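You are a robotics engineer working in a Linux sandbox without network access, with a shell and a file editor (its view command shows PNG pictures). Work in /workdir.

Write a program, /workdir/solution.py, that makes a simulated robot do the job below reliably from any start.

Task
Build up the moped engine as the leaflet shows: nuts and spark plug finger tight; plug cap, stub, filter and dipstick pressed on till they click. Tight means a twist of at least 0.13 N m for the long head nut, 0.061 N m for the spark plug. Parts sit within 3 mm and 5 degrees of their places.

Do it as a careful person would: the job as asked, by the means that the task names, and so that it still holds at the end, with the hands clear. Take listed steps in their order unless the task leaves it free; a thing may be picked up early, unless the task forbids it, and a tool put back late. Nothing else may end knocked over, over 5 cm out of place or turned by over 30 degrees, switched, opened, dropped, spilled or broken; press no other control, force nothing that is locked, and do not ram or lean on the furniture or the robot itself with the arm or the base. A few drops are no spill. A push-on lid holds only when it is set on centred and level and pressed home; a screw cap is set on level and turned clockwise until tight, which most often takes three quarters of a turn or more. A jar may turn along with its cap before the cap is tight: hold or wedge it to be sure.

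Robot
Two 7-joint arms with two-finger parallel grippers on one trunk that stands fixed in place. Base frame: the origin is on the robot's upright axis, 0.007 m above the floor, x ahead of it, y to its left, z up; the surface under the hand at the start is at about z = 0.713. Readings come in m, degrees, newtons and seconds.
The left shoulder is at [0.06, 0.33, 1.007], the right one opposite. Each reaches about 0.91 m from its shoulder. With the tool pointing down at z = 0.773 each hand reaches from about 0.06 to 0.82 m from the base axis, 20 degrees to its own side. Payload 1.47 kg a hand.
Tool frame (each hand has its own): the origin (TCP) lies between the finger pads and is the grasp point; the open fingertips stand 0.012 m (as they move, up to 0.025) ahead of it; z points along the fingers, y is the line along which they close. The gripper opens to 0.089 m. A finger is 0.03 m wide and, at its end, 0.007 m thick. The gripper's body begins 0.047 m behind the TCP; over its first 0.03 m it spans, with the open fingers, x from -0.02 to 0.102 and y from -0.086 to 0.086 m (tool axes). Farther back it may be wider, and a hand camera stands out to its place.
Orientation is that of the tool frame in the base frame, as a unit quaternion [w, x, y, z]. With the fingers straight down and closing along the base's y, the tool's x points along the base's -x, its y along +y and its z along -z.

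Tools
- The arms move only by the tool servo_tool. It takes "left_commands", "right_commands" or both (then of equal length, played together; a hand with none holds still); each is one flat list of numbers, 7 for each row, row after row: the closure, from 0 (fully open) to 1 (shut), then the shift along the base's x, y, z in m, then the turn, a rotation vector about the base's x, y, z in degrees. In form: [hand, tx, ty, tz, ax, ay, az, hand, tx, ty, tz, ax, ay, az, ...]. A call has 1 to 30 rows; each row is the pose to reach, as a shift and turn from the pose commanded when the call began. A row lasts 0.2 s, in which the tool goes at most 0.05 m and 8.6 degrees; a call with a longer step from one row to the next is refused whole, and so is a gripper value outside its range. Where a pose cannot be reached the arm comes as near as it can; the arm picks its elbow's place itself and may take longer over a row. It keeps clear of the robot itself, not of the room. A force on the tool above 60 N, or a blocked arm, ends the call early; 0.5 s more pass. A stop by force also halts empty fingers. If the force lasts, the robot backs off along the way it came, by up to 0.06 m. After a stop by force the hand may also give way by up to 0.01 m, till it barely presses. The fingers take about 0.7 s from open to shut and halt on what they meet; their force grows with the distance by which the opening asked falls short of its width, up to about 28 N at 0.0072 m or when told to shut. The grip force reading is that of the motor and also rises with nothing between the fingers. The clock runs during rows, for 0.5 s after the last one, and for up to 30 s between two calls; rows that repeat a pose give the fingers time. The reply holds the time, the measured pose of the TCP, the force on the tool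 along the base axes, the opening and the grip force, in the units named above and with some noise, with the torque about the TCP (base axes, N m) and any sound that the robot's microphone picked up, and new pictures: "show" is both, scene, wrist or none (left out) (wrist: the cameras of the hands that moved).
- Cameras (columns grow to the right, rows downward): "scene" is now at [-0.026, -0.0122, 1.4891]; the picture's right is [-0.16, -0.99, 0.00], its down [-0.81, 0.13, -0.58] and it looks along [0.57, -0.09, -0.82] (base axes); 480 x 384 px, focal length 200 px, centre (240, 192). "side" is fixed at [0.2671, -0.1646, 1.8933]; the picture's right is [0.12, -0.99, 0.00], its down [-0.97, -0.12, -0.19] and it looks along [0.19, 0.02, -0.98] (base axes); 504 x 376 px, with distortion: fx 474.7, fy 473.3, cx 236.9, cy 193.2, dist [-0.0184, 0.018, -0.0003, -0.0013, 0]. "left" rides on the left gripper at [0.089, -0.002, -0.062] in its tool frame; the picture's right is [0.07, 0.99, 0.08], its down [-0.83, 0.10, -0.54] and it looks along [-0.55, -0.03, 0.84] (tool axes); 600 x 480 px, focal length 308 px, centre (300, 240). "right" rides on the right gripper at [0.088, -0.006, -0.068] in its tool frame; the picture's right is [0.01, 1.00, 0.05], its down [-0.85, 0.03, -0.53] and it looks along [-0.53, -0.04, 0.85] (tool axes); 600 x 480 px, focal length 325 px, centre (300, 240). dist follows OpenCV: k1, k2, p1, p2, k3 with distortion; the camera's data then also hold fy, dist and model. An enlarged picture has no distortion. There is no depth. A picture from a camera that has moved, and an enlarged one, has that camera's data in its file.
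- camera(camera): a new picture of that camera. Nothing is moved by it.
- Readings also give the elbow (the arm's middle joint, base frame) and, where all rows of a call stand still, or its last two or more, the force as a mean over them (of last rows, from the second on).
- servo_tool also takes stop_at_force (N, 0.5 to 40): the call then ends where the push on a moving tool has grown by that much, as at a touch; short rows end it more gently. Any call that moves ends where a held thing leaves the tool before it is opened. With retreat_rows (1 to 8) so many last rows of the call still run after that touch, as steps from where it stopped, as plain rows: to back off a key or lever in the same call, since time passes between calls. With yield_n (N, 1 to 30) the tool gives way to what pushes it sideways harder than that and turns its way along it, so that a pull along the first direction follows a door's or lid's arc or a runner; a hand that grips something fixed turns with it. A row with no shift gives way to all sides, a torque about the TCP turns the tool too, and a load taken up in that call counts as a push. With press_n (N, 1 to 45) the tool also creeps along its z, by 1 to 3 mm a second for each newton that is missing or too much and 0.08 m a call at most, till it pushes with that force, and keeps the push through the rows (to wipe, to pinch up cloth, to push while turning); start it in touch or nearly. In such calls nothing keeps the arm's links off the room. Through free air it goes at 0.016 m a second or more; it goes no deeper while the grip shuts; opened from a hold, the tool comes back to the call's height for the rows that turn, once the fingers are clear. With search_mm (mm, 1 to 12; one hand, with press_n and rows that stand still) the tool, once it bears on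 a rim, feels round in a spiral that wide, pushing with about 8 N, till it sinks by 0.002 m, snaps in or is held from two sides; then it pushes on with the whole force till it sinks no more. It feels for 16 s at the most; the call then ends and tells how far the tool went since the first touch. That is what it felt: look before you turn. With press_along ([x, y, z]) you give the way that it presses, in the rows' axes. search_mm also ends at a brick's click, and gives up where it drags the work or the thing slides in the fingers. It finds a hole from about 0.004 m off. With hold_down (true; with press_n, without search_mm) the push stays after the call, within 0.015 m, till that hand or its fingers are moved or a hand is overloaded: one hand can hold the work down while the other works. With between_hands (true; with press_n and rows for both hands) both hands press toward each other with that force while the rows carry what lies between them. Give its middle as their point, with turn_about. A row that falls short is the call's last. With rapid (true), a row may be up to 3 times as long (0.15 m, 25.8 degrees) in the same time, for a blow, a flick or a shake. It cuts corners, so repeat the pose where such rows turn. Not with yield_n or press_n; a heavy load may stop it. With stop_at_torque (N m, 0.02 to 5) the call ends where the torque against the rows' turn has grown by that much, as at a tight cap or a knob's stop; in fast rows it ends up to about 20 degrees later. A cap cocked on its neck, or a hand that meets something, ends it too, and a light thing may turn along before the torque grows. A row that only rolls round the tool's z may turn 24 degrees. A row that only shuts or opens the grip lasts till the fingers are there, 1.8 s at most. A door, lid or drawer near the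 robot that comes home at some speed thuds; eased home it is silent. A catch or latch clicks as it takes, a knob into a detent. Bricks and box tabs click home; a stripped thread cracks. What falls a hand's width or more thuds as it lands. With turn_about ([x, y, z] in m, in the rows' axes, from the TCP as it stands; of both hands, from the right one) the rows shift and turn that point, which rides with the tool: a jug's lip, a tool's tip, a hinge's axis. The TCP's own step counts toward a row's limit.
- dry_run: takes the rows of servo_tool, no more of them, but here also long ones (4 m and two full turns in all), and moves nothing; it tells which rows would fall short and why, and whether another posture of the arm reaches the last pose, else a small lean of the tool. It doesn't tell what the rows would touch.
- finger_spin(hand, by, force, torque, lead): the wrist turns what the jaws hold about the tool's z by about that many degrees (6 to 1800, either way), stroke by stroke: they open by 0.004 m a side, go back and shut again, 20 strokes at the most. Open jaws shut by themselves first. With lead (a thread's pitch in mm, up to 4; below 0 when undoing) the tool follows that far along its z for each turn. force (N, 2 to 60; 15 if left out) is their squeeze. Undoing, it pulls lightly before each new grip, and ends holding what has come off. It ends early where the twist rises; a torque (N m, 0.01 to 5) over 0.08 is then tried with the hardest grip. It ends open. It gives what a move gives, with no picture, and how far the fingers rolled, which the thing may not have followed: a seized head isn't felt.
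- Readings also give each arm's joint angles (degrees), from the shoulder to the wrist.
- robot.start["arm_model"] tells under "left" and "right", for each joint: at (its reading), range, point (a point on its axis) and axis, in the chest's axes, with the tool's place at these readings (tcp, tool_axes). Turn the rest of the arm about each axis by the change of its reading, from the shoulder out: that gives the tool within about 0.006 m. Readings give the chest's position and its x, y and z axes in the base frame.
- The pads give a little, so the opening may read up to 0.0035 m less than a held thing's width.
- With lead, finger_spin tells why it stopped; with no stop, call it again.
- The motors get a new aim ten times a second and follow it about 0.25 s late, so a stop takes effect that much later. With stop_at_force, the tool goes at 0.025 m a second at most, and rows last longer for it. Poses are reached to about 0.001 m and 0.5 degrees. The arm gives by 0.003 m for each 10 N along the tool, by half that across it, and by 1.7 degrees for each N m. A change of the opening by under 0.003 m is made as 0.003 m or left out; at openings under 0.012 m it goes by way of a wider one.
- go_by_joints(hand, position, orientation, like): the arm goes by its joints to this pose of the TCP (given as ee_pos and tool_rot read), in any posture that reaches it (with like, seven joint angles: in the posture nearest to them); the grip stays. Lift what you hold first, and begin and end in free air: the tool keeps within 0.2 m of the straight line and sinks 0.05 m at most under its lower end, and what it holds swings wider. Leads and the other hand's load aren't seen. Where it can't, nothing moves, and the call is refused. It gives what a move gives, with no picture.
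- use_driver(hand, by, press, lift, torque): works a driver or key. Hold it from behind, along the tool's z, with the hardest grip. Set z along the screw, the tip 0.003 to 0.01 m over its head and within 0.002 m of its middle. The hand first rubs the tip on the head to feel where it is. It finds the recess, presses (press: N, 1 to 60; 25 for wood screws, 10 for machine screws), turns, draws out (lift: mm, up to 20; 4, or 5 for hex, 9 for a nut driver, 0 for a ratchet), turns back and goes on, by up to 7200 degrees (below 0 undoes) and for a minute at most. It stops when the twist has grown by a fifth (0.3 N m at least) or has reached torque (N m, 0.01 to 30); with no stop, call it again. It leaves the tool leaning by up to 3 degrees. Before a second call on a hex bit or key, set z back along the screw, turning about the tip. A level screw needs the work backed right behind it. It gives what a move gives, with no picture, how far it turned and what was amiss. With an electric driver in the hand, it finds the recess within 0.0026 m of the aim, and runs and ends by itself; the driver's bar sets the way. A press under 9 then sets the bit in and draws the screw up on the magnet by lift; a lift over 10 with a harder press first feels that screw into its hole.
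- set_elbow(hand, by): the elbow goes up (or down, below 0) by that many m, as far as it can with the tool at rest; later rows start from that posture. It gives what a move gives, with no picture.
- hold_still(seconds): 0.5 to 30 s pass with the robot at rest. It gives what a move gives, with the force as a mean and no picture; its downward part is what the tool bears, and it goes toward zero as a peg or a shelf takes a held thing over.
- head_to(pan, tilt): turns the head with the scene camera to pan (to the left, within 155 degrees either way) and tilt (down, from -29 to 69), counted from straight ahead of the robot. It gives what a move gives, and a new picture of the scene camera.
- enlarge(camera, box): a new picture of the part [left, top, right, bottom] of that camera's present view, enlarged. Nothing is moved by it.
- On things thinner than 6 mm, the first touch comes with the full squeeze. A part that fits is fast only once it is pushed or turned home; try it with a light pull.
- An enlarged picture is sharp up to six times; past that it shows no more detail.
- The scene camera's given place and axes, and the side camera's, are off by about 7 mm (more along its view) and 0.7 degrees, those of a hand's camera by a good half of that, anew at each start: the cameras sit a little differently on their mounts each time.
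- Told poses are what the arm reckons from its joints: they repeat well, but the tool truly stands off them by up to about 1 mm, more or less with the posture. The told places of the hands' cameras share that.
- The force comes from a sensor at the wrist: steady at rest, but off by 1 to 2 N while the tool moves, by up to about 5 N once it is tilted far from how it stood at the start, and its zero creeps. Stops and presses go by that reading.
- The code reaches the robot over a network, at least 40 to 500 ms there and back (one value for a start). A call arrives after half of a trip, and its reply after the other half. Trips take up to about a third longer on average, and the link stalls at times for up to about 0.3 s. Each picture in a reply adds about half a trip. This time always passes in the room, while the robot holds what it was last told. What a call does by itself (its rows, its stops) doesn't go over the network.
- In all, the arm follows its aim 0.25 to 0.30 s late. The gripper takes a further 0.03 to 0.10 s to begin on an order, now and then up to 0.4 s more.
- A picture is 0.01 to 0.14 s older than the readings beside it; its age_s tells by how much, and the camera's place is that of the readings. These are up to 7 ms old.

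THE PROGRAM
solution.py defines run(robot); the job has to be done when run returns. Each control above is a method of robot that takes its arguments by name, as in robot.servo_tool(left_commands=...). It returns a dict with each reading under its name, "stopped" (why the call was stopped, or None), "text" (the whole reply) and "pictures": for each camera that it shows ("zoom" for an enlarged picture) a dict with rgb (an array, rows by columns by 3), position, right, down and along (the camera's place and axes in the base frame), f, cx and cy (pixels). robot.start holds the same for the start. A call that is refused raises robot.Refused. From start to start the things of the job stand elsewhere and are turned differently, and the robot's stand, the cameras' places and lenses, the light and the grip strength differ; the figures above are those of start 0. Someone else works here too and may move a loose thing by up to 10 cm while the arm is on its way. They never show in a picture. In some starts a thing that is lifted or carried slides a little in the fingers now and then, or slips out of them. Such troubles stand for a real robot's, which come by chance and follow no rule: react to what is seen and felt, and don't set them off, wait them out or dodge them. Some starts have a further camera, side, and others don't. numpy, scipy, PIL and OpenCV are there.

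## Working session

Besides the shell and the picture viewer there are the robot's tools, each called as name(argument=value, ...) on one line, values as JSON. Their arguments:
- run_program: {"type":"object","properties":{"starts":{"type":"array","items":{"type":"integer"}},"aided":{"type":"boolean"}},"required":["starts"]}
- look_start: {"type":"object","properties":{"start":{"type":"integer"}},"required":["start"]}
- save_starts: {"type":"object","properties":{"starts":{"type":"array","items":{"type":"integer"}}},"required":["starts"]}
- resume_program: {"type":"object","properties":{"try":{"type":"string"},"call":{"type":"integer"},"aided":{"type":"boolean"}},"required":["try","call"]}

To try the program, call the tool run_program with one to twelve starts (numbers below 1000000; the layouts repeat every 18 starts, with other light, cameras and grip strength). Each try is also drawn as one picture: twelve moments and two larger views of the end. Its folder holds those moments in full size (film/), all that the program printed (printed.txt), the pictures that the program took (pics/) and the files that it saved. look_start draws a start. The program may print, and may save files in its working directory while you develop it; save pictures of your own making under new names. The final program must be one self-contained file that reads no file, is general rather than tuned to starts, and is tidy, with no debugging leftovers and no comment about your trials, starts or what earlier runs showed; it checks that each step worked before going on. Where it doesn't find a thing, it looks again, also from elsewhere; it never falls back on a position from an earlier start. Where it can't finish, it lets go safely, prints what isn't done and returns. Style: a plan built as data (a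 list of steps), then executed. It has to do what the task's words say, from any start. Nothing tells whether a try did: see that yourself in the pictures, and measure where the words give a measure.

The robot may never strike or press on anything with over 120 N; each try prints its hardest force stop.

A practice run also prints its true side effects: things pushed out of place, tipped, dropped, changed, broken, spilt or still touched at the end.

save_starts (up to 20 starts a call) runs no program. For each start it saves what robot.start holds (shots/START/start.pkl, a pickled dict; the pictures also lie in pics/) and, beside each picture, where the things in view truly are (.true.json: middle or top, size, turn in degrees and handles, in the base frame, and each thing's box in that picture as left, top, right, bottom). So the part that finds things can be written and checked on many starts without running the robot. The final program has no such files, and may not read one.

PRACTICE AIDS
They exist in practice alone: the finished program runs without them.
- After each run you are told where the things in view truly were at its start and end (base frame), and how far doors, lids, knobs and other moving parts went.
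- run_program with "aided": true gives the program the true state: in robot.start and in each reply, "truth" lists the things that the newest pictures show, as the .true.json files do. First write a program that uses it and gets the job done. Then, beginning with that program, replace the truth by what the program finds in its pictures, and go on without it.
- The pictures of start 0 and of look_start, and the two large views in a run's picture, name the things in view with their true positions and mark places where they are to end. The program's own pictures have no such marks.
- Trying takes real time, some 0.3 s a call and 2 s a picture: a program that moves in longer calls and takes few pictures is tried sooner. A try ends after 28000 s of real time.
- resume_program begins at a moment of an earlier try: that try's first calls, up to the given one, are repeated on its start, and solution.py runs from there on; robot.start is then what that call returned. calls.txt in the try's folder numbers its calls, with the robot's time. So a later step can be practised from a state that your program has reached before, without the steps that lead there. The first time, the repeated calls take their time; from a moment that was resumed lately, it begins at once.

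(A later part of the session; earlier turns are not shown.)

```bash
cd /workdir && cat src/90_job.py
```

```text
# ---------------------------------------------------------------- doing the job

# The depth of a hold that pinches a gasket up from the table, with the corners of leaning fingers.
PINCH = 0.25


def hand_pose(yaw, lean):
    """Fingers down, then leaning with the camera on the upper side if the lean is positive."""
    return turn(Z, yaw) @ turn(Y, lean) @ DOWN


def grasp_pose(lean, width, depth):
    """The tool pose with the origin amid the pads, whose lowest corner is then that far below it."""
    slope, side = np.tan(np.radians(abs(lean))) + 1e-9, np.copysign(1, lean)
    chord = -depth * slope, min(depth / slope, 2 * HALF_FINGER * np.hypot(1, slope) - depth * slope)
    corner = side * np.mean(chord), 0, -depth
    return shift(corner) @ hand_pose(0, lean) @ shift(side * HALF_FINGER, 0, -fingertip(width))


def awkwardness(grasp, part, place):
    """Grows as the hand leans, both where it takes the part and where it puts it."""
    return (angle((place @ inv(part.pose) @ grasp)[:3, 2], -Z) ** 2 + angle(grasp[:3, 2], -Z) ** 2 / 2) / 80 ** 2


def pick_way(grasp):
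    return [grasp @ shift(-by * Z) for by in (0.06, 0.025, 0.003)] + [raised(grasp, 0.004)]


class Job:
    def __init__(self, robot):
        self.robot, self.bench = robot, Bench()
        self.arms = right, left = [Arm(robot, self.bench, name) for name in ("right", "left")]
        right.other, left.other = left, right
        self.last, self.setbacks, self.rest, self.searched = right, 0, None, []

    def easiest(self, costs):
        """The index of the least cost. After a setback it is a fairly low one, so that the next try differs."""
        costs = costs + min(0.15 * self.setbacks, 0.5) * CHANCE.random(np.shape(costs))
        if not np.isfinite(costs).any():
            raise Trouble("there is no room for a hand")
        return np.unravel_index(costs.argmin(), costs.shape)

    def turn_to(self, arm):
        arm.other.park()
        self.last = arm
        return arm

    def go(self, ways, gap, but=(), extra=0):
        """Takes a hand, so far open, to the start of the easiest of the ways. Returns its arm and the way's number."""
        which, k = self.easiest([arm.costs(ways, gap, but) + extra for arm in self.arms])
        arm = self.turn_to(self.arms[which])
        arm.travel(*ways[k])
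        arm.set_gap(gap)
        return arm, k

    # ---- finding the parts

    def overview(self):
        picture = self.robot.head_to(pan=(0, 10, -10)[self.setbacks % 3], tilt=52)["pictures"]["scene"]
        return View(picture, told_pose(picture))

    def sweep(self, arm):
        """Views of the table from all round that arm's side; after a setback, from somewhat different places."""
        views, scatter = [], CHANCE.normal(0, (0.03, 0.03, 0, 15, 3), np.shape(SURVEY))
        self.turn_to(arm).set_gap(FULL_GAP)
        for x, y, z, yaw, lean in SURVEY + scatter * (self.setbacks > 0):
            options = [[shift(x, arm.side * (y - by), z) @ hand_pose(arm.side * yaw, lean)] for by in (0, 0.07, 0.14)]
            costs = arm.costs(options, FULL_GAP) + (0, 0.1, 0.2)
            if np.isfinite(costs.min()):
                arm.travel(*options[costs.argmin()])
                views.append(arm.look())
        arm.park()
        return views

    def sweep_all(self):
        return [view for arm in self.arms for view in self.sweep(arm)]

    def feel_engine(self):
        """How much higher than it was seen the crankcase's top is felt to be."""
        spot = apply(self.bench.engine.pose, np.multiply((*BARE_CASE, CASE_TOP), self.bench.size)) + fingertip(0) * Z
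        ways = [[shift(spot + by * Z) @ hand_pose(yaw, 0) for by in (0.05, 0.009)] for yaw in range(0, 360, 30)]
        arm, k = self.go(ways, 0)
        arm.move(ways[k][1])
        touched = arm.feel(raised(ways[k][1], -0.018), 3, 0.004)
        error = arm.tool[2, 3] - spot[2]
        print("  felt engine", round(error / MM, 1))  #D
        arm.move(ways[k][0])
        if not touched:
            raise Trouble("the engine is not where it seemed to be")
        return error

    def survey(self):
        """Finds the table, the engine and the kit, and trues up the hand cameras on the way."""
        bench, spots = self.bench, []
        bench.find_table(self.overview())
        bench.keep_above(220)
        for arm in self.arms:
            arm.park()
        overview = self.overview()
        bench.find_table(overview)
        sweeps = {arm: self.sweep(arm) for arm in self.arms}
        for arm, own in sweeps.items():
            correction, seen = calibrate(own)
            arm.adjust(own, correction)
            spots += list(seen)
        views = sum(sweeps.values(), [])
        bench.find_engine(views, np.array(spots))
        bench.find_leaflet(overview, views)
        bench.keep_above(75)
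        bench.lift(self.feel_engine())
        for arm, own in sweeps.items():
            print("  camera off", round(bench.height_error(own) / MM, 1))  #D
            arm.adjust(own, shift(bench.height_error(own) * Z))
            arm.ground = np.median([bench.ground(view) for view in own], 0)
        bench.find_table(overview, views)
        bench.find_kit(views)
        bench.unexplored = []

    def view_of(self, part):
        """Takes a hand to where its camera sees the part from close by."""
        poses = [shift(part.middle) @ hand_pose(yaw, lean) @ shift(-0.02, 0, -distance)
                 for distance in (0.13, 0.22) for lean in (20, 0, 40) for yaw in range(0, 360, 30)]
        return self.view_from(poses, np.repeat([0, 0.1, 0.1, 0.2, 0.3, 0.3], 12), part)

    def view_from(self, poses, costs, part):
        """A view of the part from the easiest of the tool poses from which nothing hides it."""
        points = apply(part.pose, part.shape.corners[::5])
        hidden = [np.any([t.hides(points, apply(T, self.last.eye), -MM) for t in self.bench.things(part)], 0).mean()
                  for T in poses]
        arm = self.go([[T] for T in poses], 0.06, extra=costs + 3 * np.array(hidden))[0]
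        return arm.look(part.middle + grid(*[part.shape.radius + 0.01] * 2))

    def inspect(self, part):
        """Looks at a part from close by, from two sides if in doubt, and corrects its pose. Tells if it is there."""
        bench, kind, views, level = self.bench, part.kind, [self.view_of(part)], part.bottom - self.bench.height
        rests = [resting(part.shape, part.pose, level)]
        fit = bench.recognise(kind, part.middle, views, rests, 8 * MM, bench.fixtures, (3, 3, 0, 0, 0, 8))
        note("locate", part, fit, views)  #D
        if fit.score < 0.55 or self.setbacks or self.searched:
            beside = [self.last.tool @ shift(by * Y) for by in (-0.08, 0.08, -0.04, 0.04)]
            views.append(self.view_from(beside, (0, 0, 0.5, 0.5), part))
            levels = np.unique(np.maximum(level + np.arange(-10, 11, 5) * MM, 0))
            rests += [resting(part.shape, turned, z) for turned in attitudes(kind) for z in levels]
            reach = max(15 * MM, part.shape.radius / 2)
            fit = bench.recognise(kind, part.middle, views, rests, reach, bench.fixtures, (3, 3, 2, 4, 4, 8))
            note("again", part, fit, views)  #D
            print("  lies", round(angle(fit.pose[:3, 2], Z), 1), round((Thing(part.shape, fit.pose).bottom - bench.height) / MM, 1))  #D
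        part.pose = fit.pose
        if part.is_flat and part.tilt < 2.5:
            part.pose = shift(part.pose[:3, 3]) @ turn(Z, heading(part.pose[:, 0]))
        support = bench.tops([part.middle])[0, 2]
        if part.bottom < bench.height + 2 * MM:
            part.pose = raised(part.pose, bench.height - part.bottom)
        elif abs(part.bottom - support) < 2 * MM:
            part.pose = raised(part.pose, support - part.bottom)
        return fit.score > 0.56 - 0.012 * self.setbacks

    def look_round(self, arm):
        """Whole views from above where the hand is."""
        views, place = [], np.r_[arm.tool[:2, 3], self.bench.height]
        for lean in (35, 10, -5):
            options = [[shift(place) @ hand_pose(yaw, lean) @ shift(-0.3 * Z)] for yaw in range(0, 360, 30)]
            with suppress(Trouble):
                views.append(self.go(options, FULL_GAP)[0].look())
        return views

    def leads(self, kind):
        """What may be a loose part of that kind: one that is known, then what views from near and far suggest."""
        def promise(fit):
            return fit.score * 0.6 ** sum(norm(fit.pose[:3, 3] - place) < 0.015 for place in self.searched)

        bench = self.bench
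        yield from [part for part in bench.all_of(kind) if part not in bench.mounted][:1]
        for look in (lambda: self.look_round(self.last), self.sweep_all):
            views, trusted = look(), bench.fixtures if self.setbacks % 3 == 2 else bench.things()
            fits = bench.find(kind, views, 2, trusted) if views else []
            if self.setbacks > 1:
                fits += bench.find_on_tops(kind, views, trusted)
            print("  leads", [(round(f.score, 2), f.pose[:3, 3].round(3)) for f in fits[:3]])  #D
            for fit in sorted((fit for fit in fits if fit.score > 0.2), key=promise, reverse=True)[:3]:
                self.searched.append(fit.pose[:3, 3])
                bench.parts.append(Thing(bench.shape(kind), fit.pose, kind))
                yield bench.parts[-1]

    def locate(self, kind):
        """A loose part of that kind, just seen from close by."""
        for part in self.leads(kind):
            try:
                is_there = self.inspect(part)
            finally:
                self.bench.parts.remove(part)
            if is_there:
                self.bench.confirm(part)
                return part
        raise Trouble(f"no {kind.name} is to be seen")

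    # ---- taking and putting

    def seat(self, step):
        return self.bench.engine.pose @ shift(np.multiply(step.seat, self.bench.size))

    def height(self, part, step):
        """How far the part is above its seat, in mm of the nominal size."""
        return (part.pose - self.seat(step))[2, 3] / self.bench.size

    def seat_way(self, step, tool):
        """The way to a tool pose that holds the part in its seat; it begins where the camera sees past the part."""
        size = self.bench.size
        clear, loose = (step.mouth - step.seat[2]) * size, step.loose * size
        away = unit(np.maximum(tool[:3, :3] @ (-0.85, 0, -0.53), (-1, -1, 0)))
        way = [raised(tool, by) for by in (clear + 0.025, clear, (clear + loose) / 2, loose)]
        return [shift(0.075 * away) @ way[0], *way] if step.hold.width > 50 else way

    def grasps(self, part, hold):
        """Families of tool poses that grip the part where it rests; those of one family hold it alike."""
        size, frame, stands = self.bench.size, np.eye(4), part.tilt < 25
        floor = self.bench.height if stands and not self.setbacks else part.bottom
        if stands:
            frame, families = pose(part.pose[:3, :3]), [range(0, 360, part.kind.period or 15)]
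        else:
            families = heading(part.pose[:, 2 if part.tilt < 150 else 0]) + np.array([[0], [180]])
        least, most = hold.lean if hold.depth == PINCH else 0, hold.lean if stands else 90
        leans = [lean for lean in (0, 10, 20, 30, 42, 54, -10, -20, -30) if least <= abs(lean) <= most]
        for z, lean in itertools.product(hold.heights, leans):
            point = apply(part.pose, z * size * Z)
            depth = hold.depth * size if part.is_flat else min(hold.depth * size, point[2] - floor - 0.5 * MM)
            grasps = [shift(x * size * X) @ grasp_pose(lean, hold.width * size, depth) for x in hold.offsets]
            if not stands and lean > 25 and point[2] > floor + 13 * MM:
                grasps.append(hand_pose(0, lean) @ shift((4 * MM - fingertip(hold.width * size)) * Z))
            for yaws, grasp in itertools.product(families, grasps):
                yield [shift(point) @ frame @ turn(Z, yaw + hold.skew) @ grasp for yaw in yaws]

    def choose(self, part, hold, places, way, lean_cost):
        """The easiest way to take the part to one of the places: its cost, the arm, the grasp and the place."""
        width, families = hold.width * self.bench.size, np.array(list(self.grasps(part, hold)))
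        grasps, options = families.reshape(-1, 4, 4), [(np.finfo(float).max, None, None, None)]
        for arm in self.arms:
            picks = arm.costs([pick_way(grasp) for grasp in grasps], width + OPENING, [part])
            picks[self.bench.crowding(carried(grasps, arm.hand(width)), [part]).max(1) > 1.35] = np.inf
            picks[[(part.distance(hand[:, :3]) < hand[:, 3] - 2 * MM).any()
                   for hand in carried(grasps, arm.hand(width + OPENING))]] = np.inf
            for family, pick in zip(families, picks.reshape(len(families), -1)):
                if np.isfinite(pick.min()):
                    grasp = family[self.easiest(pick)[0]]
                    put = arm.costs([way(tool) for tool in places @ inv(part.pose) @ grasp], width + OPENING, [part])
                    cost = lean_cost * awkwardness(grasp, part, places[0]) + pick.min() + put.min()
                    options.append((cost, arm, grasp, places[put.argmin()]))
        return options[self.easiest([option[0] for option in options])[0]]

    def shut_on(self, arm, part, grasp, hold):
        """Takes the fingers the last bit down, feeling for the ground if they end close to it, and shuts them."""
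        width = hold.width * self.bench.size
        reach = (fingertip(width + OPENING) - fingertip(width)) * grasp[2, 2]
        is_low = 0 < Thing(finger_shape(width), grasp).bottom - part.bottom < MM or hold.depth == PINCH
        if arm.feel(raised(grasp, -reach - 3 * MM if is_low else 0), 3, 0.008):
            if hold.depth == PINCH:
                return arm.pinch(width - SQUEEZE)
            arm.move(raised(arm.tool, reach + 0.5 * MM))
        arm.set_gap(0 if hold.skew else width - SQUEEZE)

    def pick(self, arm, part, grasp, hold):
        bench, width = self.bench, hold.width * self.bench.size
        self.turn_to(arm).set_gap(width + OPENING)
        arm.travel(*pick_way(grasp))
        views, screens = [arm.look(part.middle + grid(*[part.shape.radius + 0.005] * 2))], bench.fixtures
        fit = search(part.shape, [part.pose], grid(4 * MM, 0.5 * MM), views, 0.5 * MM, screens, 200)[0]
        fit = refine(part.shape, fit.pose, views, (2, 2, 0.2, 0, 0, 5), 1.5 * MM, screens)
        note("hover", part, fit, views)  #D
        if fit.score < 0.38 - 0.06 * min(self.setbacks, 3):
            raise Trouble(f"the {part.kind.name} has been moved")
        grasp, part.pose = fit.pose @ inv(part.pose) @ grasp, fit.pose
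        arm.move(grasp @ shift(-0.03 * Z))
        if not arm.feel(raised(grasp, 3 * MM)):
            self.shut_on(arm, part, grasp, hold)
            print("  gripped", round(arm.gap / bench.size, 1), ((arm.tool - grasp)[:3, 3] / MM).round(1))  #D
            if (3 * MM if hold.skew and not part.is_flat else width - 4 * MM) < arm.gap < width + 4 * MM:
< truncated lines 277-351 >
...ned toward upright."""
        rests = [part.pose]
        if part.tilt > step.hold.lean + 45:
            tilts = sorted({side * tilt for tilt, _ in part.kind.rests for side in (1, -1)}, key=abs)
            rests = [turn(Y, tilt) for tilt in tilts]
            if part.is_squat and part.tilt < 110:
                rests.insert(1, turn(np.cross(part.pose[:3, 2], Z), part.tilt - 45) @ part.pose)
        choices = [self.handy_places(part, step, seats) if angle(rest[2, :3], part.pose[2, :3]) < 8
                   else self.bench.free_places(part, rest)[:36] for rest in rests]
        for places, hold in itertools.product(choices, (step.hold, *self.makeshift_holds(part, step.hold))):
            cost, arm, grasp, _ = self.choose(part, hold, places, pick_way, 0.6)
            if arm:
                print("  aside", round(angle(places[0][:3, 2], Z)), hold.skew, round(cost, 2), arm.name, round(angle(grasp[:3, 2], -Z)))  #D
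                self.pick(arm, part, grasp, hold)
                return self.put_down(arm, places)
        if part.bottom > self.bench.height + 8 * MM:
            raise Trouble(f"there is no room to grip the {part.kind.name}")
        self.drag(part)

    def drag(self, part):
        """Drags a part out of a tight spot, with the shut fingers on its top."""
        over = part.top - self.bench.height + 4 * MM
        options = list(itertools.product(zip(*self.bench.lanes(part)), range(0, 360, 30), (0, -25, 25)))
        ways = [raised(lane @ turn(Z, yaw) @ grasp_pose(lean, 0, 0.1 * MM), over) for (lane, _), yaw, lean in options]
        arm, k = self.go([[raised(way[0], 0.05), *way] for way in ways], 0, [part],
                         [cost + abs(lean) / 50 for (_, cost), _, lean in options])
        pull = ways[k][1] @ inv(ways[k][0])
        print("  drag", options[k][1:], (pull[:2, 3] / MM).round())  #D
        arm.feel(raised(ways[k][0], -over - 2 * MM), speed=0.012)
        arm.check(arm.straight(pull @ arm.aim, 0.03, press_n=5, press_along=[0, 0, -1]))
        part.pose = pull @ part.pose
        arm.move(raised(arm.tool, 0.05))

    def insert(self, arm, step, turned):
        """Brings the held part over its seat, feels it onto what guides it, slides it down and lets go."""
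        bench, part = self.bench, arm.held
        clear, bench.clicked = step.mouth - step.seat[2], False

        def tool(height=0):
            return raised(self.seat(step) @ turned @ inv(arm.grip), height * bench.size)

        def report(tag):  #D
            print("  " + tag, ((part.pose - self.seat(step))[:3, 3] / bench.size).round(1))  #D
        def lower():
            heights = np.arange(step.loose, -4, -0.5)
            hand = np.r_[arm.hand(arm.gap), arm.hand(arm.gap + OPENING)]
            free = bench.crowding(carried(np.array([tool(h) for h in heights]), hand), [part]).max(1) < 0.85
            lowest = heights[max(np.cumprod(free).sum() - 1, 0)]
            arm.move(tool(clear + 20))
            touched = arm.feel(tool(clear + 3)) or arm.feel(tool(lowest), speed=0.012)
            touched = touched or self.height(part, step) > lowest + 1
            report(f"low {lowest} felt")  #D
            if self.measure_grip(arm) and self.height(part, step) > clear - 15:
                return False
            if touched and clear - 4 < self.height(part, step) < clear + 3.5:
                arm.bear_down(8, 2, search_mm=3)
                report("searched")  #D
            elif touched and step.loose < self.height(part, step) < clear:
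                arm.bear_down(step.hold.push, 10, yield_n=2)
                report("pushed")  #D
            astray = norm((part.pose - self.seat(step))[:2, 3])
            return self.height(part, step) < clear - 3 and astray < 4 * MM

        arm.travel(*self.seat_way(step, tool()))
        for attempt in range(4):
            self.measure_grip(arm)
            bench.sight_engine(arm.look(apply(self.seat(step), grid(0.05, 0.05) + clear * bench.size * Z)), arm.name)
            with suppress(Slipped):
                if not lower():
                    arm.move(raised(arm.tool, (clear + 20 - self.height(part, step)) * bench.size))
                    arm.move(self.seat_way(step, tool())[0])
                    continue
            arm.release()
            part.pose = arm.tool @ arm.grip
            arm.move(raised(arm.tool, (clear + 30 - self.height(part, step)) * bench.size))
            return
        raise Trouble(f"the {part.kind.name} does not go on")

    def bring(self, step):
        """Finds the part and leaves it on what guides it to its seat."""
        turns = np.array([turn(Z, by) for by in range(0, 360, 180 if step.kind.period == 180 else 15)])
        seats = self.seat(step) @ turns
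        for tolerable in (0.6 if step.hold.width < 50 and self.setbacks % 3 == 2 else 1.3, 2, 3, 3, 3):
            part = self.locate(step.kind)
            for hold in self.holds(part, step.hold):
                cost, arm, grasp, seat = self.choose(part, hold, seats, lambda tool: self.seat_way(step, tool), 1.5)
                print("  plan", hold.skew, arm and (round(cost, 2), arm.name, round(angle(grasp[:3, 2], -Z)), round(angle(grasp[:3, 2], -part.pose[:3, 2])), (apply(inv(part.pose) @ grasp, 0.015 * Z) / MM).round()))  #D
                if cost < tolerable and not (is_casting(part.kind) and part.tilt > 25):
                    self.pick(arm, part, grasp, hold)
                    self.insert(arm, step, inv(self.seat(step)) @ seat)
                    return part
            if part.is_flat:
                self.drag(part)
            else:
                self.set_aside(part, step, seats)
        raise Trouble(f"the {step.kind.name} cannot be taken to its seat")

    # ---- fastening

    def find_on_seat(self, arm, part, step):
        """Sees where on the way down to its seat the part is."""
        bench = self.bench
        view = arm.look(apply(self.seat(step), part.shape.middle + grid(0.05, 0.05) + step.loose / 3 * bench.size * Z))
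        bench.sight_engine(view, arm.name)
        seat, screens = self.seat(step), bench.fixtures
        poses = [seat @ turn(Z, by) for by in (range(0, 60, 6) if part.kind.period == 60 else [0])]
        heights = np.arange(-4, step.mouth - step.seat[2], 0.5)[:, None, None] * bench.size * Z
        offsets = heights + grid(1.2 * MM, 0.4 * MM, [unit(np.cross(seat[:3, 3] - view.eye, Z))])
        fit = search(part.shape, poses, offsets.reshape(-1, 3), [view], 0.6 * MM, screens, 200)[0]
        fit = refine(part.shape, fit.pose, [view], (0.1, 0.1, 2, 0.5, 0.5, 3), 1.5 * MM, screens)
        if part.kind is WASHER:
            fit = bench.by_colour(part.kind, fit, [view], screens)
        note("after", Thing(part.shape, seat, part.kind), fit, [view], screens=screens)  #D
        if fit.score < 0.27:
            raise Trouble(f"the {part.kind.name} is not on its seat")
        part.pose = fit.pose

    def come_over(self, part, step, height, gap, leans=(0, 15, -15, 30), depth=0.1):
        """Takes a hand over the part. Returns its arm, and the pose with the fingertips that deep past that height."""
        size, options = self.bench.size, list(itertools.product(range(0, 360, 30), leans, (0.035, 0.012)))
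        clear = max(step.mouth - step.seat[2], part.shape.corners[:, 2].max() / size) * size - height * size

        def tool(yaw, lean, by=0):
            tips = raised(self.seat(step), (self.height(part, step) + height) * size + by)
            return tips @ turn(Z, yaw) @ grasp_pose(lean, gap, depth * size)

        ways = [[tool(yaw, lean, by) for by in (clear + room, 0.004)] for yaw, lean, room in options]
        arm, k = self.go(ways, gap, [part], [abs(lean) / 20 - 20 * room for _, lean, room in options])
        self.find_on_seat(arm, part, step)
        return arm, tool(*options[k][:2])

    def slide(self, part, step):
        """Pushes a gasket down the studs with the edges of both fingers, which are level if there is room."""
        size, gaps = self.bench.size, np.tile(step.fasten.gaps, 4) * self.bench.size

        def way(k):
            lean, past_middle = (90, 14 * MM) if k < 4 else (78, 2 * MM)
            down = (self.seat(step) @ shift(1.5 * size * Z) @ hand_pose(90 * k, lean)
                    @ shift(HALF_FINGER, 0, past_middle - fingertip(gaps[k])))
            return [raised(down, 0.055) @ shift(-0.06 * Z), *(raised(down, by) for by in (0.055, 0.025, 0.002))]

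        arm, k = self.go([way(k) for k in range(8)], 0.066, [part], np.repeat([0, 1], 4))
        self.bench.sight_engine(arm.look(), arm.name)
        home = not arm.feel(way(k)[1])
        if home:
            self.bench.sight_engine(arm.look(), arm.name)
            arm.set_gap(gaps[k])
            home = arm.shove(raised(way(k)[-1], -0.002))
            arm.feel(raised(arm.tool, 0.008), 20)
            arm.set_gap(0.066)
            arm.move(way(k)[1])
        arm.move(way(k)[0])
        if not home:
            raise Trouble(f"the {part.kind.name} sticks")

    def push(self, part, step):
        arm, tool = self.come_over(part, step, step.fasten.height, step.fasten.gap * self.bench.size)
        above = arm.tool
        home = arm.shove(raised(tool, -self.height(part, step) * self.bench.size))
        arm.move(above)
        if not home:
            raise Trouble(f"the {part.kind.name} sticks")

    def screw(self, part, step):
        gap = step.hold.width * self.bench.size + OPENING
        arm, tool = self.come_over(part, step, step.fasten.height, gap, leans=[0])
        above = arm.tool
        arm.move(raised(tool, 0.025))
        stopped = "in the way" if arm.feel(tool) else ""
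        for _ in range(4):
            stopped = stopped or arm.call("finger_spin", hand=arm.name, by=1800, lead=step.fasten.pitch,
                                          torque=step.fasten.torque)
        print("  spun", ((arm.tool - tool)[:3, 3] / MM).round(1))  #D
        arm.set_gap(gap)
        arm.move(raised(arm.tool, (above - arm.tool)[2, 3]))
        if "torque asked for" not in stopped:
            raise Trouble(f"the {part.kind.name} is not tight")

    def press(self, part, step):
        """Presses a part home. If it makes no click, it is tried with a pull and then pressed once more."""
        if not self.clicks_home(part, step, FULL_PUSH):
            fast = self.holds_fast(part, step)
            if not self.clicks_home(part, step, FULL_PUSH + 8) and not fast:
                raise Trouble(f"the {part.kind.name} has not clicked")

    def clicks_home(self, part, step, most):
        """Pushes on a part's top, with up to that force, and tells whether it has been heard to click."""
        arm, tool = self.come_over(part, step, step.fasten.height, 0)
        above = arm.tool
        arm.move(raised(tool, 8 * MM))
        arm.feel(raised(tool, -10 * MM), speed=0.008)
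        print("  touched", ((arm.tool - tool)[:3, 3] / MM).round(1), round(angle(tool[:3, 2], -Z)))  #D
        arm.push_till_click(most)
        arm.move(raised(arm.tool, (above - arm.tool)[2, 3]))
        return self.bench.clicked

    def holds_fast(self, part, step):
        """Tries a part with a pull, and sets it straight if it comes along."""
        width = step.hold.width * self.bench.size
        arm, tool = self.come_over(part, step, step.hold.heights[0], width + OPENING, depth=step.hold.depth)
        above = arm.tool
        arm.feel(tool)
        arm.set_gap(width - SQUEEZE)
        arm.straight(raised(tool, 6 * MM), 0.005)
        fast = (arm.tool - tool)[2, 3] < 2 * MM
        print("  pulled", fast, ((arm.tool - tool)[:3, 3] / MM).round(1))  #D
        arm.straight(tool, 0.01)
        arm.set_gap(width + OPENING)
        arm.move(above)
        return fast

    def finish(self, part, step):
        """Fastens the part and makes sure that it is home. What will not slide is left for the next part to push."""
        fasten = {Slide: self.slide, Push: self.push, Screw: self.screw, Press: self.press}.get(type(step.fasten))
        for tries_left in (3, 2, 1, 0):
            left_to_next = fasten == self.slide and not tries_left
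            try:
                if fasten and not left_to_next:
                    fasten(part, step)
                elif tries_left < 3:
                    self.view_of(part)
                self.find_on_seat(self.last, part, step)
                tolerance = 4.2 - 0.5 * tries_left if fasten == self.screw else 6
                if abs(self.height(part, step)) > tolerance and not left_to_next:
                    raise Trouble(f"the {part.kind.name} is not home")
                part.pose = shift(self.seat(step)[:3, 3]) @ turn(Z, heading(part.pose[:, 0]))
                return self.bench.mounted.append(part)
            except Trouble as trouble:
                if not tries_left:
                    raise
                self.setback(trouble)

    # ---- the steps

    def setback(self, trouble):
        """Counts a trouble, and takes an empty hand off what it may touch."""
        print(f"Setback: {trouble}.")
        self.setbacks += 1
        arm = self.last
        if not arm.held and self.bench.crowding(carried(arm.tool[None], arm.hand(arm.gap))).max() > 0:
            with suppress(Trouble):
                arm.set_gap(arm.gap + 4 * MM)
                arm.straight(raised(arm.tool, 0.06), 0.025)

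    def let_go(self):
        """Sets down what a hand may hold: on the bare table if it gets there, else on what is below it."""
        for arm in self.arms:
            if arm.held:
                with suppress(Trouble):
                    self.put_down(arm, self.bench.free_places(arm.held, self.rest))
            if arm.held:
                with suppress(Trouble):
                    above = arm.tool
                    arm.feel(raised(above, self.bench.height - arm.held.bottom))
                    arm.release()
                    arm.move(above)

    def fit(self, step):
        if self.setbacks % 4 == 2:
            self.bench.find_kit(self.sweep_all())
        self.finish(self.bring(step), step)

    def persist(self, action, *arguments):
        """Tries an action till it works or has met too many setbacks."""
        self.setbacks, self.searched = 0, []
        while True:
            try:
                return action(*arguments)
            except Trouble as trouble:
                self.setback(trouble)
                self.let_go()
                if self.setbacks >= 14:
                    raise


def run(robot):
    job, steps = Job(robot), list(PLAN)
    try:
        job.persist(job.survey)
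        while steps:
            job.persist(job.fit, steps[0])
            steps.pop(0)
        print("The engine is built up.")
    except Trouble as trouble:
        print(f"Stopped: {trouble}. Not done: {', '.join(step.kind.name for step in steps)}.")
    for arm in (job.last, job.last.other):
        with suppress(Trouble):
            arm.park()
```

```bash
cd /workdir && sed -n 274,353p src/90_job.py
```

```text
            self.shut_on(arm, part, grasp, hold)
            print("  gripped", round(arm.gap / bench.size, 1), ((arm.tool - grasp)[:3, 3] / MM).round(1))  #D
            if (3 * MM if hold.skew and not part.is_flat else width - 4 * MM) < arm.gap < width + 4 * MM:
                self.rest = part.pose
                arm.take(part)
                arm.grip[1, 3] -= apply(arm.grip, hold.heights[0] * bench.size * Z)[1]
                on_engine = part.bottom > bench.height + 0.05
                if not arm.feel(raised(arm.tool, 0.03 + on_engine * max(bench.engine.top - part.bottom, 0)), 20):
                    return
            arm.held = None
            arm.set_gap(width + OPENING)
        arm.move(grasp @ shift(-0.06 * Z))
        raise Trouble(f"the fingers did not get the {part.kind.name}")

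    def measure_grip(self, arm):
        """Sees how the part sits in the fingers, and tells whether it has slid."""
        part, axes = arm.held, arm.tool[:3, :3]
        view = arm.look(part.middle + grid(*[0.7 * part.shape.radius + 5 * MM] * 2, (X, Y, Z)))
        screens, pads = self.bench.fixtures, apply(arm.tool, (fingertip(arm.gap) - 5 * MM) * Z)

        def fit_within(tilts, reach):
            poses = [about(pads, turn(axes[:, 1], by)) @ part.pose for by in tilts]
            rough = search(part.shape, poses, grid(reach, 0.8 * MM, axes.T[::2]), [view], 0.4 * MM, screens, 200)[0]
            return refine(part.shape, rough.pose, [view], (1, 0.3, 1, 1, 3, 1), 1.5 * MM, screens, axes)

        fits = [fit_within([0], 0), fit_within([0], 4 * MM), fit_within(range(-21, 22, 3), 10 * MM)]
        fit = fits[np.argmax([fit.score - doubt for fit, doubt in zip(fits, (0, 0.03, 0.07))])]
        note("grip", part, fit, [view], arm.tool)  #D
        if fit.score < 0.35:
            return False
        moved = norm(apply(fit.pose - part.pose, part.shape.corners), axis=1).max()
        arm.grip, part.pose = inv(arm.tool) @ fit.pose, fit.pose
        return moved > 2.5 * MM

    def put_down(self, arm, places):
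        """Sets the held part down at the easiest of the places."""
        part = arm.held
        self.measure_grip(arm)
        ways = [pick_way(raised(place, by) @ inv(arm.grip)) for by in (2 * MM, 10 * MM) for place in places]
        k, = self.easiest(arm.costs(ways, arm.gap + OPENING, [part]) + np.repeat([0, 1], len(places)))
        place = places[k % len(places)]
        arm.travel(raised(ways[k][-1], 0.04), ways[k][-1])
        self.measure_grip(arm)
        arm.feel(raised(place, -5 * MM) @ inv(arm.grip), speed=0.015)
        arm.release()
        part.pose = place
        arm.move(pick_way(arm.tool)[0])

    def holds(self, part, hold):
        """The holds that will do to put the part on, the best first: a gasket may be held anywhere round its edge."""
        yield hold
        if part.is_flat:
            for depth, lean in ((3.5, hold.lean), (PINCH, 42), (PINCH, 30)):
                hold = hold._replace(offsets=(0, -13, 13, -22, 22), depth=depth, lean=lean)
                yield hold
                yield hold._replace(width=np.ptp(part.shape.corners[:, 0]) / self.bench.size, skew=90)

    def makeshift_holds(self, part, hold):
        """Holds at the part's middle, from all sides, that will do to get it out of a corner."""
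        for skew in (0, 90, 30, -30, 60, -60):
            hold = hold._replace(heights=[part.shape.middle[2] / self.bench.size], lean=55, skew=skew)
            closing = next(self.grasps(part, hold))[0][:3, 1]
            width = np.ptp(apply(part.pose, part.shape.corners) @ closing)
            if width + OPENING < FULL_GAP:
                yield hold._replace(width=width / self.bench.size)

    def handy_places(self, part, step, seats):
        """Bare places on the table from which the part, resting as it does, is easy to take to its seat."""
        gap, places = step.hold.width * self.bench.size + OPENING, self.bench.free_places(part, part.pose)
        grasps = [family[0] for family in self.grasps(part, step.hold)]
        handy = inv(part.pose) @ min(grasps, key=lambda grasp: awkwardness(grasp, part, seats[0]))
        onward = np.min([arm.costs([pick_way(T) for T in places @ handy], gap, [part])
                         + arm.costs([self.seat_way(step, T) for T in seats @ handy], gap, [part]).min()
                         for arm in self.arms], 0)
        return places[np.argsort(onward)[:12]]

    def set_aside(self, part, step, seats):
        """Moves a part that lies awkwardly to a handier place; one that has tumbled is turned toward upright."""
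        rests = [part.pose]
        if part.tilt > step.hold.lean + 45:
```

```bash
cd /workdir && cat src/50_bench.py
```

```text
# ---------------------------------------------------------------- finding things on the bench

SHOULDER, REACH = (0.06, 0.33), 0.81


def best(fits):
    return max(fits, key=lambda fit: fit.score)


def distinct(shape, fits, known):
    """The fits that lie neither in a known thing nor in a better fit, the likeliest first."""
    kept = []
    for fit in sorted(fits, key=lambda fit: -fit.score):
        thing = Thing(shape, fit.pose)
        if not any(map(thing.lies_in, known)) and all(thing.distance([apply(other.pose, shape.middle)]) > 4 * MM
                                                      for other in kept):
            kept.append(fit)
    return kept


def clearest(views, points, screens, count):
    """The views that show most of the points, and largest."""
    shares = [v.sees(points, screens).mean() ** 2 / v.pixel_size(points.mean(0)) for v in views]
    return [views[k] for k in np.argsort(shares)[::-1][:count] if shares[k] > 0]


def tinted(tones, hue, width=24):
    """Where tones are of that hue (degrees), or without colour if there is none."""
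    chroma = tones[..., 1] + 1j * tones[..., 2]
    if hue is None:
        return abs(chroma) < 0.2
    return (abs(chroma) > 0.14) & (abs(np.angle(chroma / np.exp(1j * np.radians(hue)), deg=True)) < width)


def footprint(corners):
    """A filter that answers best to a patch which has just the corners' outline."""
    half = int(abs(corners[:, :2]).max()) + 10
    patch = np.zeros((2 * half + 1,) * 2, np.float32)
    cv2.fillConvexPoly(patch, cv2.convexHull((corners[:, :2] + half).round().astype(np.int32)), 1)
    return (cv2.GaussianBlur(patch, (0, 0), 1.2) - 0.5 * cv2.GaussianBlur(patch, (0, 0), 5)) / patch.sum()


class Bench:
    """The table and what is known to stand on it."""

    def __init__(self):
        self.table = self.walls = self.engine = self.surveyed = self.leaflet = self.size = None
        self.parts, self.mounted, self.unexplored, self.shapes, self.sightings = [], [], [], {}, {}
        self.stand, self.racks, self.clicked = Thing(Shape(**STAND, size=MM), np.eye(4)), [], False

    def find_table(self, overview, views=()):
        """Finds the table, which has a wall at its back and one at its left: roughly, or finely with hand views."""
        top = Shape(**TABLE, size=MM)
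        poses = [shift(0.62, 0, self.height if views else 0.72) @ turn(Z, yaw) for yaw in np.arange(-18, 19, 1.5)]
        fit = search(top, poses, grid(0.28, 0.01), [overview], 8 * MM, count=200)[0]
        fit = refine(top, fit.pose, [overview], (20, 20, 0 if views else 8, 0, 0, 3), 25 * MM, self.things(), count=900)
        if views:
            poses = [fit.pose @ turn(Z, by) for by in np.arange(-3, 3.1, 0.3)]
            fit = search(top, poses, grid(0.04, 0.003), views, 2.5 * MM, self.things(), 300)[0]
            fit = refine(top, fit.pose, views, (5, 5, 0, 0, 0, 1), 5 * MM, self.things(), count=900)
        self.table_score = fit.score  #D
        if fit.score < 0.2:
            raise Trouble("the table is not in view")
        self.table, self.walls = Thing(top, fit.pose), Thing(Shape(**WALLS, size=MM), fit.pose)

    def keep_above(self, height):
        """Has the hands stay that far (mm) above the table, on which unknown things stand."""
        self.unexplored = [Thing(Shape(bulk=[block(700, 1200, 0, height)], size=MM), self.table.pose)]

    @property
    def height(self):
        return self.table.pose[2, 3]

    def things(self, *but):
        return [t for t in (self.engine, self.leaflet, *self.parts) if t and t not in but]

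    @property
    def fixtures(self):
        """The things that nobody moves and that cannot have been mistaken."""
        return [self.engine, self.leaflet, *self.mounted]

    def all_of(self, kind):
        return [part for part in self.parts if part.kind is kind]

    def crowding(self, group, but=()):
        """For each of the balls, the share of its room that something takes: 0 if none, from 1 on in touch."""
        flat = group.reshape(-1, 5)
        reach, gaps = flat[:, 3] + flat[:, 4], flat[:, 4].copy()
        for thing in filter(None, [self.table, self.walls, self.stand, *self.unexplored, *self.things(*but)]):
            near = np.flatnonzero(norm(flat[:, :3] - thing.middle, axis=1) < thing.shape.radius + reach)
            gaps[near] = np.minimum(gaps[near], thing.distance(flat[near, :3]) - flat[near, 3])
        return (1 - gaps / flat[:, 4]).reshape(group.shape[:-1])

    def cells(self, step):
        """A grid over the table's top."""
        x, y, _ = self.table.shape.corners.max(0)
        return apply(self.table.pose, np.mgrid[-x:x:step, -y:y:step, :1][..., 0].transpose(1, 2, 0))

    def tops(self, spots):
        """The spots, let down from above onto the engine, a rack or the table."""
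        levels = self.height + np.arange(210, -0.5, -0.5) * self.size
        columns = np.multiply(spots, (1, 1, 0))[:, None] + levels[:, None] * Z
        solid = np.tile(levels == levels[-1], (len(spots), 1))
        for thing in (self.engine, *self.mounted, *self.racks):
            near = norm((spots - thing.middle)[:, :2], axis=1) < thing.shape.radius
            solid[near] |= thing.distance(columns[near].reshape(-1, 3)).reshape(-1, len(levels)) < 0.25 * MM
        return columns[np.arange(len(spots)), solid.argmax(1)]

    def free_places(self, part, rest):
        """Poses in which the part rests as in the given one, turned all ways, on bare spots of the table."""
        spots = self.cells(0.06)[2:-3, 3:-1].reshape(-1, 3)
        room = np.min([thing.distance(spots) for thing in self.things(part) + self.racks], 0) - part.shape.radius
        merit = np.minimum(room, 0.06) - 0.1 * norm(spots[:, :2] - (0.45, 0), axis=1)
        return np.array([shift(spot) @ turn(Z, yaw) @ resting(part.shape, rest)
                         for spot in spots[np.argsort(-merit)[:14]] for yaw in range(0, 360, 30)])

    def lanes(self, part):
        """Ways to drag a part out from what it lies against, a flat one by its lower rim, and how cramped they are."""
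        rim = apply(part.pose, self.size * disc(*part.kind.face, 12))
        start = np.r_[(rim[rim[:, 2].argmin()] if part.is_flat else part.middle)[:2], self.height]
        pulls = disc(0.05, 0, 18)
        spots = part.middle + np.concatenate([share * pulls for share in (0.2, 0.5, 1)])
        room = np.min([thing.distance(spots) for thing in self.things(part)], 0).reshape(3, -1).mean(0)
        costs = 100 * (room.max() - room + self.table.distance(start + 2 * pulls))
        return np.array([[shift(start), shift(start + pull)] for pull in pulls]), costs

    def ground(self, view):
        """The tones that the bare table has in a view."""
        if view.ground is None:
            cells = self.cells(0.015).reshape(-1, 3)
            bare = view.project(cells[view.sees(cells, [self.engine, self.leaflet])])
            view.ground = np.median(tones_of(sample(view.smooth, bare) if len(bare) > 9 else view.smooth[0]), 0)
        return view.ground

    def tones(self, view, colours):
        return tones_of(colours) - self.ground(view)

    def find_engine(self, views, spots):
        """Finds the engine, and by it the table's height and the size of the kit."""
        levels = self.height + np.arange(-30, 30) * MM
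        over = spots[:, 2] - levels[:, None]
        level = levels[np.argmax(np.sum(abs(over) < 2.5 * MM, 1) - np.sum(abs(over + 15 * MM) < 11 * MM, 1))]
        found = []
        for size, tile in itertools.product((0.965, 1.03), grid(0.16, 0.16)):
            centre = np.r_[apply(self.table.pose, tile)[:2], level]
            poses = [shift(centre) @ turn(Z, heading(self.table.pose[:, 0]) + yaw) for yaw in range(-110, -69, 5)]
            near = clearest(views, centre + grid(0.1, 0.05) + 0.08 * Z, (), 4)
            if near:
                found.append((search(Shape(**ENGINE, size=size * MM), poses, grid(0.08, 0.005), near, 2.5 * MM,
                                     count=150)[0], size))
        fits = []
        for fit, size in sorted(found, key=lambda f: -f[0].score)[:3]:
            near = clearest(views, apply(fit.pose, Shape(**ENGINE, size=MM).corners[::9]), (), 8)
            for reach in (6 * MM, 4 * MM, 2.5 * MM):
                fit = refine(Shape(**ENGINE, size=size * MM), fit.pose, near, (5, 5, 4, 0, 0, 3), reach, growth=0.03,
                             count=600)
                size *= fit.growth
            fits.append(fit._replace(growth=size))
        fit = best(fits)
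        if fit.score < 0.35:
            raise Trouble("the engine is not in view")
        self.size, self.surveyed = fit.growth * MM, fit.pose
        self.engine = Thing(Shape(**ENGINE, size=self.size), fit.pose)
        self.table.pose = shift(Z * (fit.pose[2, 3] - self.height)) @ self.table.pose

    def lift(self, by):
        for thing in (self.table, self.engine, self.leaflet):
            thing.pose = raised(thing.pose, by)
        self.surveyed = self.engine.pose

    def height_error(self, views):
        """How much higher than it is the engine appears in these views."""
        engine = self.engine
        near = clearest(views, apply(engine.pose, engine.shape.corners[::9]), (), 8)
        return (refine(engine.shape, engine.pose, near, (3, 3, 3, 0, 0, 1), 4 * MM, count=600).pose - engine.pose)[2, 3]

    def find_leaflet(self, overview, views):
        plain = [overview.without_print(0.03)] + [view.without_print(0.08) for view in views]
        poses = [shift(0.78, 0, self.height) @ turn(Z, yaw) for yaw in range(-20, 21, 2)]
        fits = []
        for size in np.arange(0.9, 1.12, 0.04) * MM:
            shape = Shape(**LEAFLET, size=size)
            fit = search(shape, poses, grid(0.3, 0.01), plain[:1], 7 * MM, count=200)[0]
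            near = plain[:1] + clearest(plain[1:], apply(fit.pose, grid(0.22, 0.02, [Y])), [self.engine], 6)
            fit = search(shape, [fit.pose @ turn(Z, yaw) for yaw in range(-4, 5, 2)], grid(0.05, 0.004), near, 4 * MM,
                         [self.engine], 200)[0]
            fit = refine(shape, fit.pose, near, (15, 15, 0, 0, 1, 3), 12 * MM, [self.engine], growth=0.02)
            fits.append(fit._replace(growth=size * fit.growth))
        self.leaflet = Thing(Shape(**LEAFLET, size=best(fits).growth), best(fits).pose)

    def shape(self, kind):
        if kind.name not in self.shapes:
            self.shapes[kind.name] = Shape(**kind.drawing, size=self.size)
        return self.shapes[kind.name]

    def mosaic(self, views, cells, screens):
        """The mean of the tones that the views show at the cells, leaving out the screens."""
        total, weights = 0, 0.1
        for view in views:
            free = cv2.distanceTransform(np.pad(1 - view.cover(view.screens + screens), 1), cv2.DIST_L2, 3)
            weight = view.flatten((free[1:-1, 1:-1] - 2).clip(0, 15) / 15, cells)
            weight *= (cells - view.eye) @ view.camera[:3, 2] > 0
            total += view.flatten(self.tones(view, view.smooth), cells) * weight[..., None]
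            weights += weight
        return total / weights[..., None]

    def hints(self, kind, rest, views, screens):
        """Places that suggest such a thing, the best first: by its ring if it stands, else as a patch."""
        shape, step = self.shape(kind), 1.5 * MM
        ringed = kind.ring and rest[2, 2] > 0.999
        cells = self.cells(step) + Z * apply(rest, self.size * kind.ring[1] * Z if ringed else shape.middle)
        tones = self.mosaic(views, cells, screens)
        if ringed:
            v, u = np.mgrid[-20:21, -20:21]
            ring = np.exp(-(np.hypot(u, v) - self.size * kind.ring[0] / step) ** 2 + 2j * np.arctan2(v, u))
            field = edge_field(tones, 0.06) / abs(ring).sum()
            lure = cv2.filter2D(field[..., 0], -1, ring.real) + cv2.filter2D(field[..., 1], -1, ring.imag)
        else:
            lure = tinted(tones, kind.hue).astype(np.float32)
            if kind.hue is None:
                brush = cv2.getStructuringElement(cv2.MORPH_ELLIPSE, (45, 45) if kind is FILTER else (15, 15))
                light, dark = (cv2.morphologyEx(sign * tones[..., 0], cv2.MORPH_TOPHAT, brush) for sign in (1, -1))
                lure = np.maximum(light, 0.5 * dark) * (0.3 + 0.7 * lure)
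            stamps = [footprint(apply(turn(Z, yaw) @ rest, shape.corners) / step) for yaw in range(0, 180, 12)]
            lure = np.max([cv2.filter2D(np.pad(lure[4:-4, 4:-4], 4), -1, stamp) for stamp in stamps], 0)
        for thing in screens:
            margin = 12 * MM if thing is self.leaflet else 3 * MM
            near = norm(cells - thing.middle, axis=2) < thing.shape.radius + margin
            lure[near] *= thing.distance(cells[near]) > margin
        peaks = (lure == ndimage.maximum_filter(lure, int(min(1.6 * shape.radius, 0.05) / step))) & (lure > 0.01)
        peaks &= np.hypot(cells[..., 0] - SHOULDER[0], abs(cells[..., 1]) - SHOULDER[1]) < REACH
        peaks[-16:] = peaks[:, -16:] = False
        return cells[peaks][np.argsort(-lure[peaks])]

    def by_level(self, shape, fit):
        """The fit, marked down if the thing would be sunk in the table."""
        sunk = self.height - Thing(shape, fit.pose).bottom
        return fit._replace(score=fit.score * np.interp(sunk / MM, (3, 12), (1, 0.5)))

    def by_colour(self, kind, fit, views, screens):
        """The fit, marked down if little of the thing's face has the colour that it should have."""
        if kind is FILTER and fit.pose[2, 2] < 0.5:
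            return fit
        face = apply(fit.pose, self.size * disc(*kind.face, 12))
        tones = np.vstack([self.tones(v, sample(v.smooth, v.project(face[v.sees(face, screens)]))) for v in views])
        may_be_shaded = is_casting(kind) and fit.pose[2, 2] < 0.5
        lit = may_be_shaded | (tones[:, 0] + 0.6 * norm(tones[:, 1:], axis=1) > -0.4)
        return fit._replace(score=fit.score * min(1, 2 * np.sum(lit & tinted(tones, kind.hue)) / max(len(tones), 1)))

    def recognise(self, kind, place, views, rests, reach, screens, slack):
        """The best fit of such a thing within reach of a place, resting in one of these ways and turned any way."""
        shape, fits = self.shape(kind), []
        step = np.clip(shape.radius / 25, 1.2 * MM, 2.4 * MM)
        for rest in rests:
            yaws = np.arange(0, 360 if abs(rest[2, 2]) < 0.999 else kind.period + 1e-3, min(0.3 / shape.radius, 12))
            poses = [shift(*place[:2], self.height) @ turn(Z, yaw) @ rest for yaw in yaws]
            fits += search(shape, poses, grid(reach, step), views[:4], 0.7 * step, screens, 70)[:4]
        for count, kept in [(120, 3 + len(rests))] + [(400, 3), (400, 1)] * is_casting(kind):
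            fits = [refine(shape, fit.pose, views, slack, 2 * step, screens, count=count)
                    for fit in sorted(fits, key=lambda fit: -fit.score)[:kept]]
            fits = [self.by_colour(kind, self.by_level(shape, fit), views, screens) for fit in fits]
        return best(fits)

    def find(self, kind, views, count, known):
        """Fits of things of that kind, apart from the known things, the likeliest first."""
        shape, fits = self.shape(kind), []
        for turned, support in [(turned, level) for tilt, level in kind.rests for turned in attitudes(kind, tilt)]:
            if sum(fit.score > 0.4 for fit in fits) >= count:
                break
            rest = resting(shape, turned, support * MM)
            reach = 4 * MM if kind.ring and rest[2, 2] > 0.999 else min(shape.radius / 2, 25 * MM)
            taken = [thing for thing in known if not (support and thing.is_rack)]
            for place in self.hints(kind, rest, views, taken)[:2 * count + 6]:
                near = clearest(views, place + grid(shape.radius, shape.radius), known, 6)
                if near:
                    fit = self.recognise(kind, place, near, [rest], reach, known, (3, 3, 1, 0, 0, 8))
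                    fit.pose[2, 3] = self.height + rest[2, 3]
                    fits += distinct(shape, [fit], known)
        return distinct(shape, fits, known)

    def find_on_tops(self, kind, views, known):
        """Fits of things of that kind that have come to rest on a rack or on the engine."""
        shape, spots, fits = self.shape(kind), self.tops(self.cells(0.024).reshape(-1, 3)), []
        for spot in spots[spots[:, 2] > self.height + 2 * MM]:
            near = clearest(views, spot + grid(0.01, 0.01) + 8 * MM * Z, known, 4)
            if near:
                rests = [resting(shape, turned, spot[2] - self.height) for turned in attitudes(kind)]
                fits.append(self.recognise(kind, spot, near, rests, 18 * MM, known, (3, 3, 1, 0, 0, 8)))
        return distinct(shape, fits, known)

    def implied(self, kind, views):
        """Poses that follow from others: the washers' from their board; at first, the gasket rest's from its load."""
        if kind is WASHER:
            pegs = [board.pose @ shift(np.multiply((*peg, PEG_TOP), self.size))
                    for board in self.all_of(PEG_BOARD) for peg in PEGS]
            return sorted(pegs, key=lambda T: -likeness(self.shape(kind), T, views, self.fixtures))
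        load = [part.middle[:2] for part in self.parts if kind is GASKET_REST and part.is_flat and not self.racks]
        return [shift(*(a + b) / 2, self.height) @ turn(Z, heading(a - b) + 90)
                for a, b in itertools.combinations(load, 2)]

    def find_kit(self, views):
        """Finds anew all the things that are loose on the table."""
        self.parts = list(self.mounted)
        for kind, count in KIT:
            count -= len(self.all_of(kind))
            poses = (self.implied(kind, views)
                     or [fit.pose for fit in self.find(kind, views, count, self.things()) if fit.score > 0.24])
            self.parts += [Thing(self.shape(kind), T, kind) for T in poses[:count]]
        self.racks = [part for part in self.parts if part.is_rack]

    def confirm(self, part):
        """Takes in a part that was seen from close by, and forgets the loose things that were thought to be there."""
        others = [other for other in self.parts if other is not part]
        self.parts = [part] + [other for other in others if other in self.mounted or not part.lies_in(other)]

    def sight_engine(self, view, hand):
        """Corrects the place of the engine, with all that is on it, to where that hand last saw it from above."""
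        drawing = {key: list(group) for key, group in ENGINE.items()}
        for part in self.mounted:
            inside = inv(self.engine.pose) @ part.pose
            for key, group in drawing.items():
                group += [apply(inside, solid * self.size) / self.size for solid in part.kind.drawing.get(key, ())]
        shape, screens = Shape(**drawing, size=self.size), self.things(self.engine, *self.mounted)
        sight = view.rays(view.size[None] / 2)[0]
        axes = Rotation.align_vectors(sight, Z)[0].as_matrix()
        fit = search(shape, [self.surveyed], grid(4 * MM, 0.5 * MM, axes.T[:2]), [view], 0.5 * MM, screens, 2000)[0]
        fit = refine(shape, fit.pose, [view], (1, 1, 0.3, 0, 0, 0), MM, screens, axes, count=4000)
        note("engine", Thing(shape, self.surveyed), fit, [view], screens=screens)  #D
        if fit.score > 0.3 and angle(sight, -Z) < 68:
            self.sightings[hand] = fit.pose
        change = self.sightings.get(hand, self.surveyed) @ inv(self.engine.pose)
        for thing in (self.engine, *self.mounted):
            thing.pose = change @ thing.pose
```

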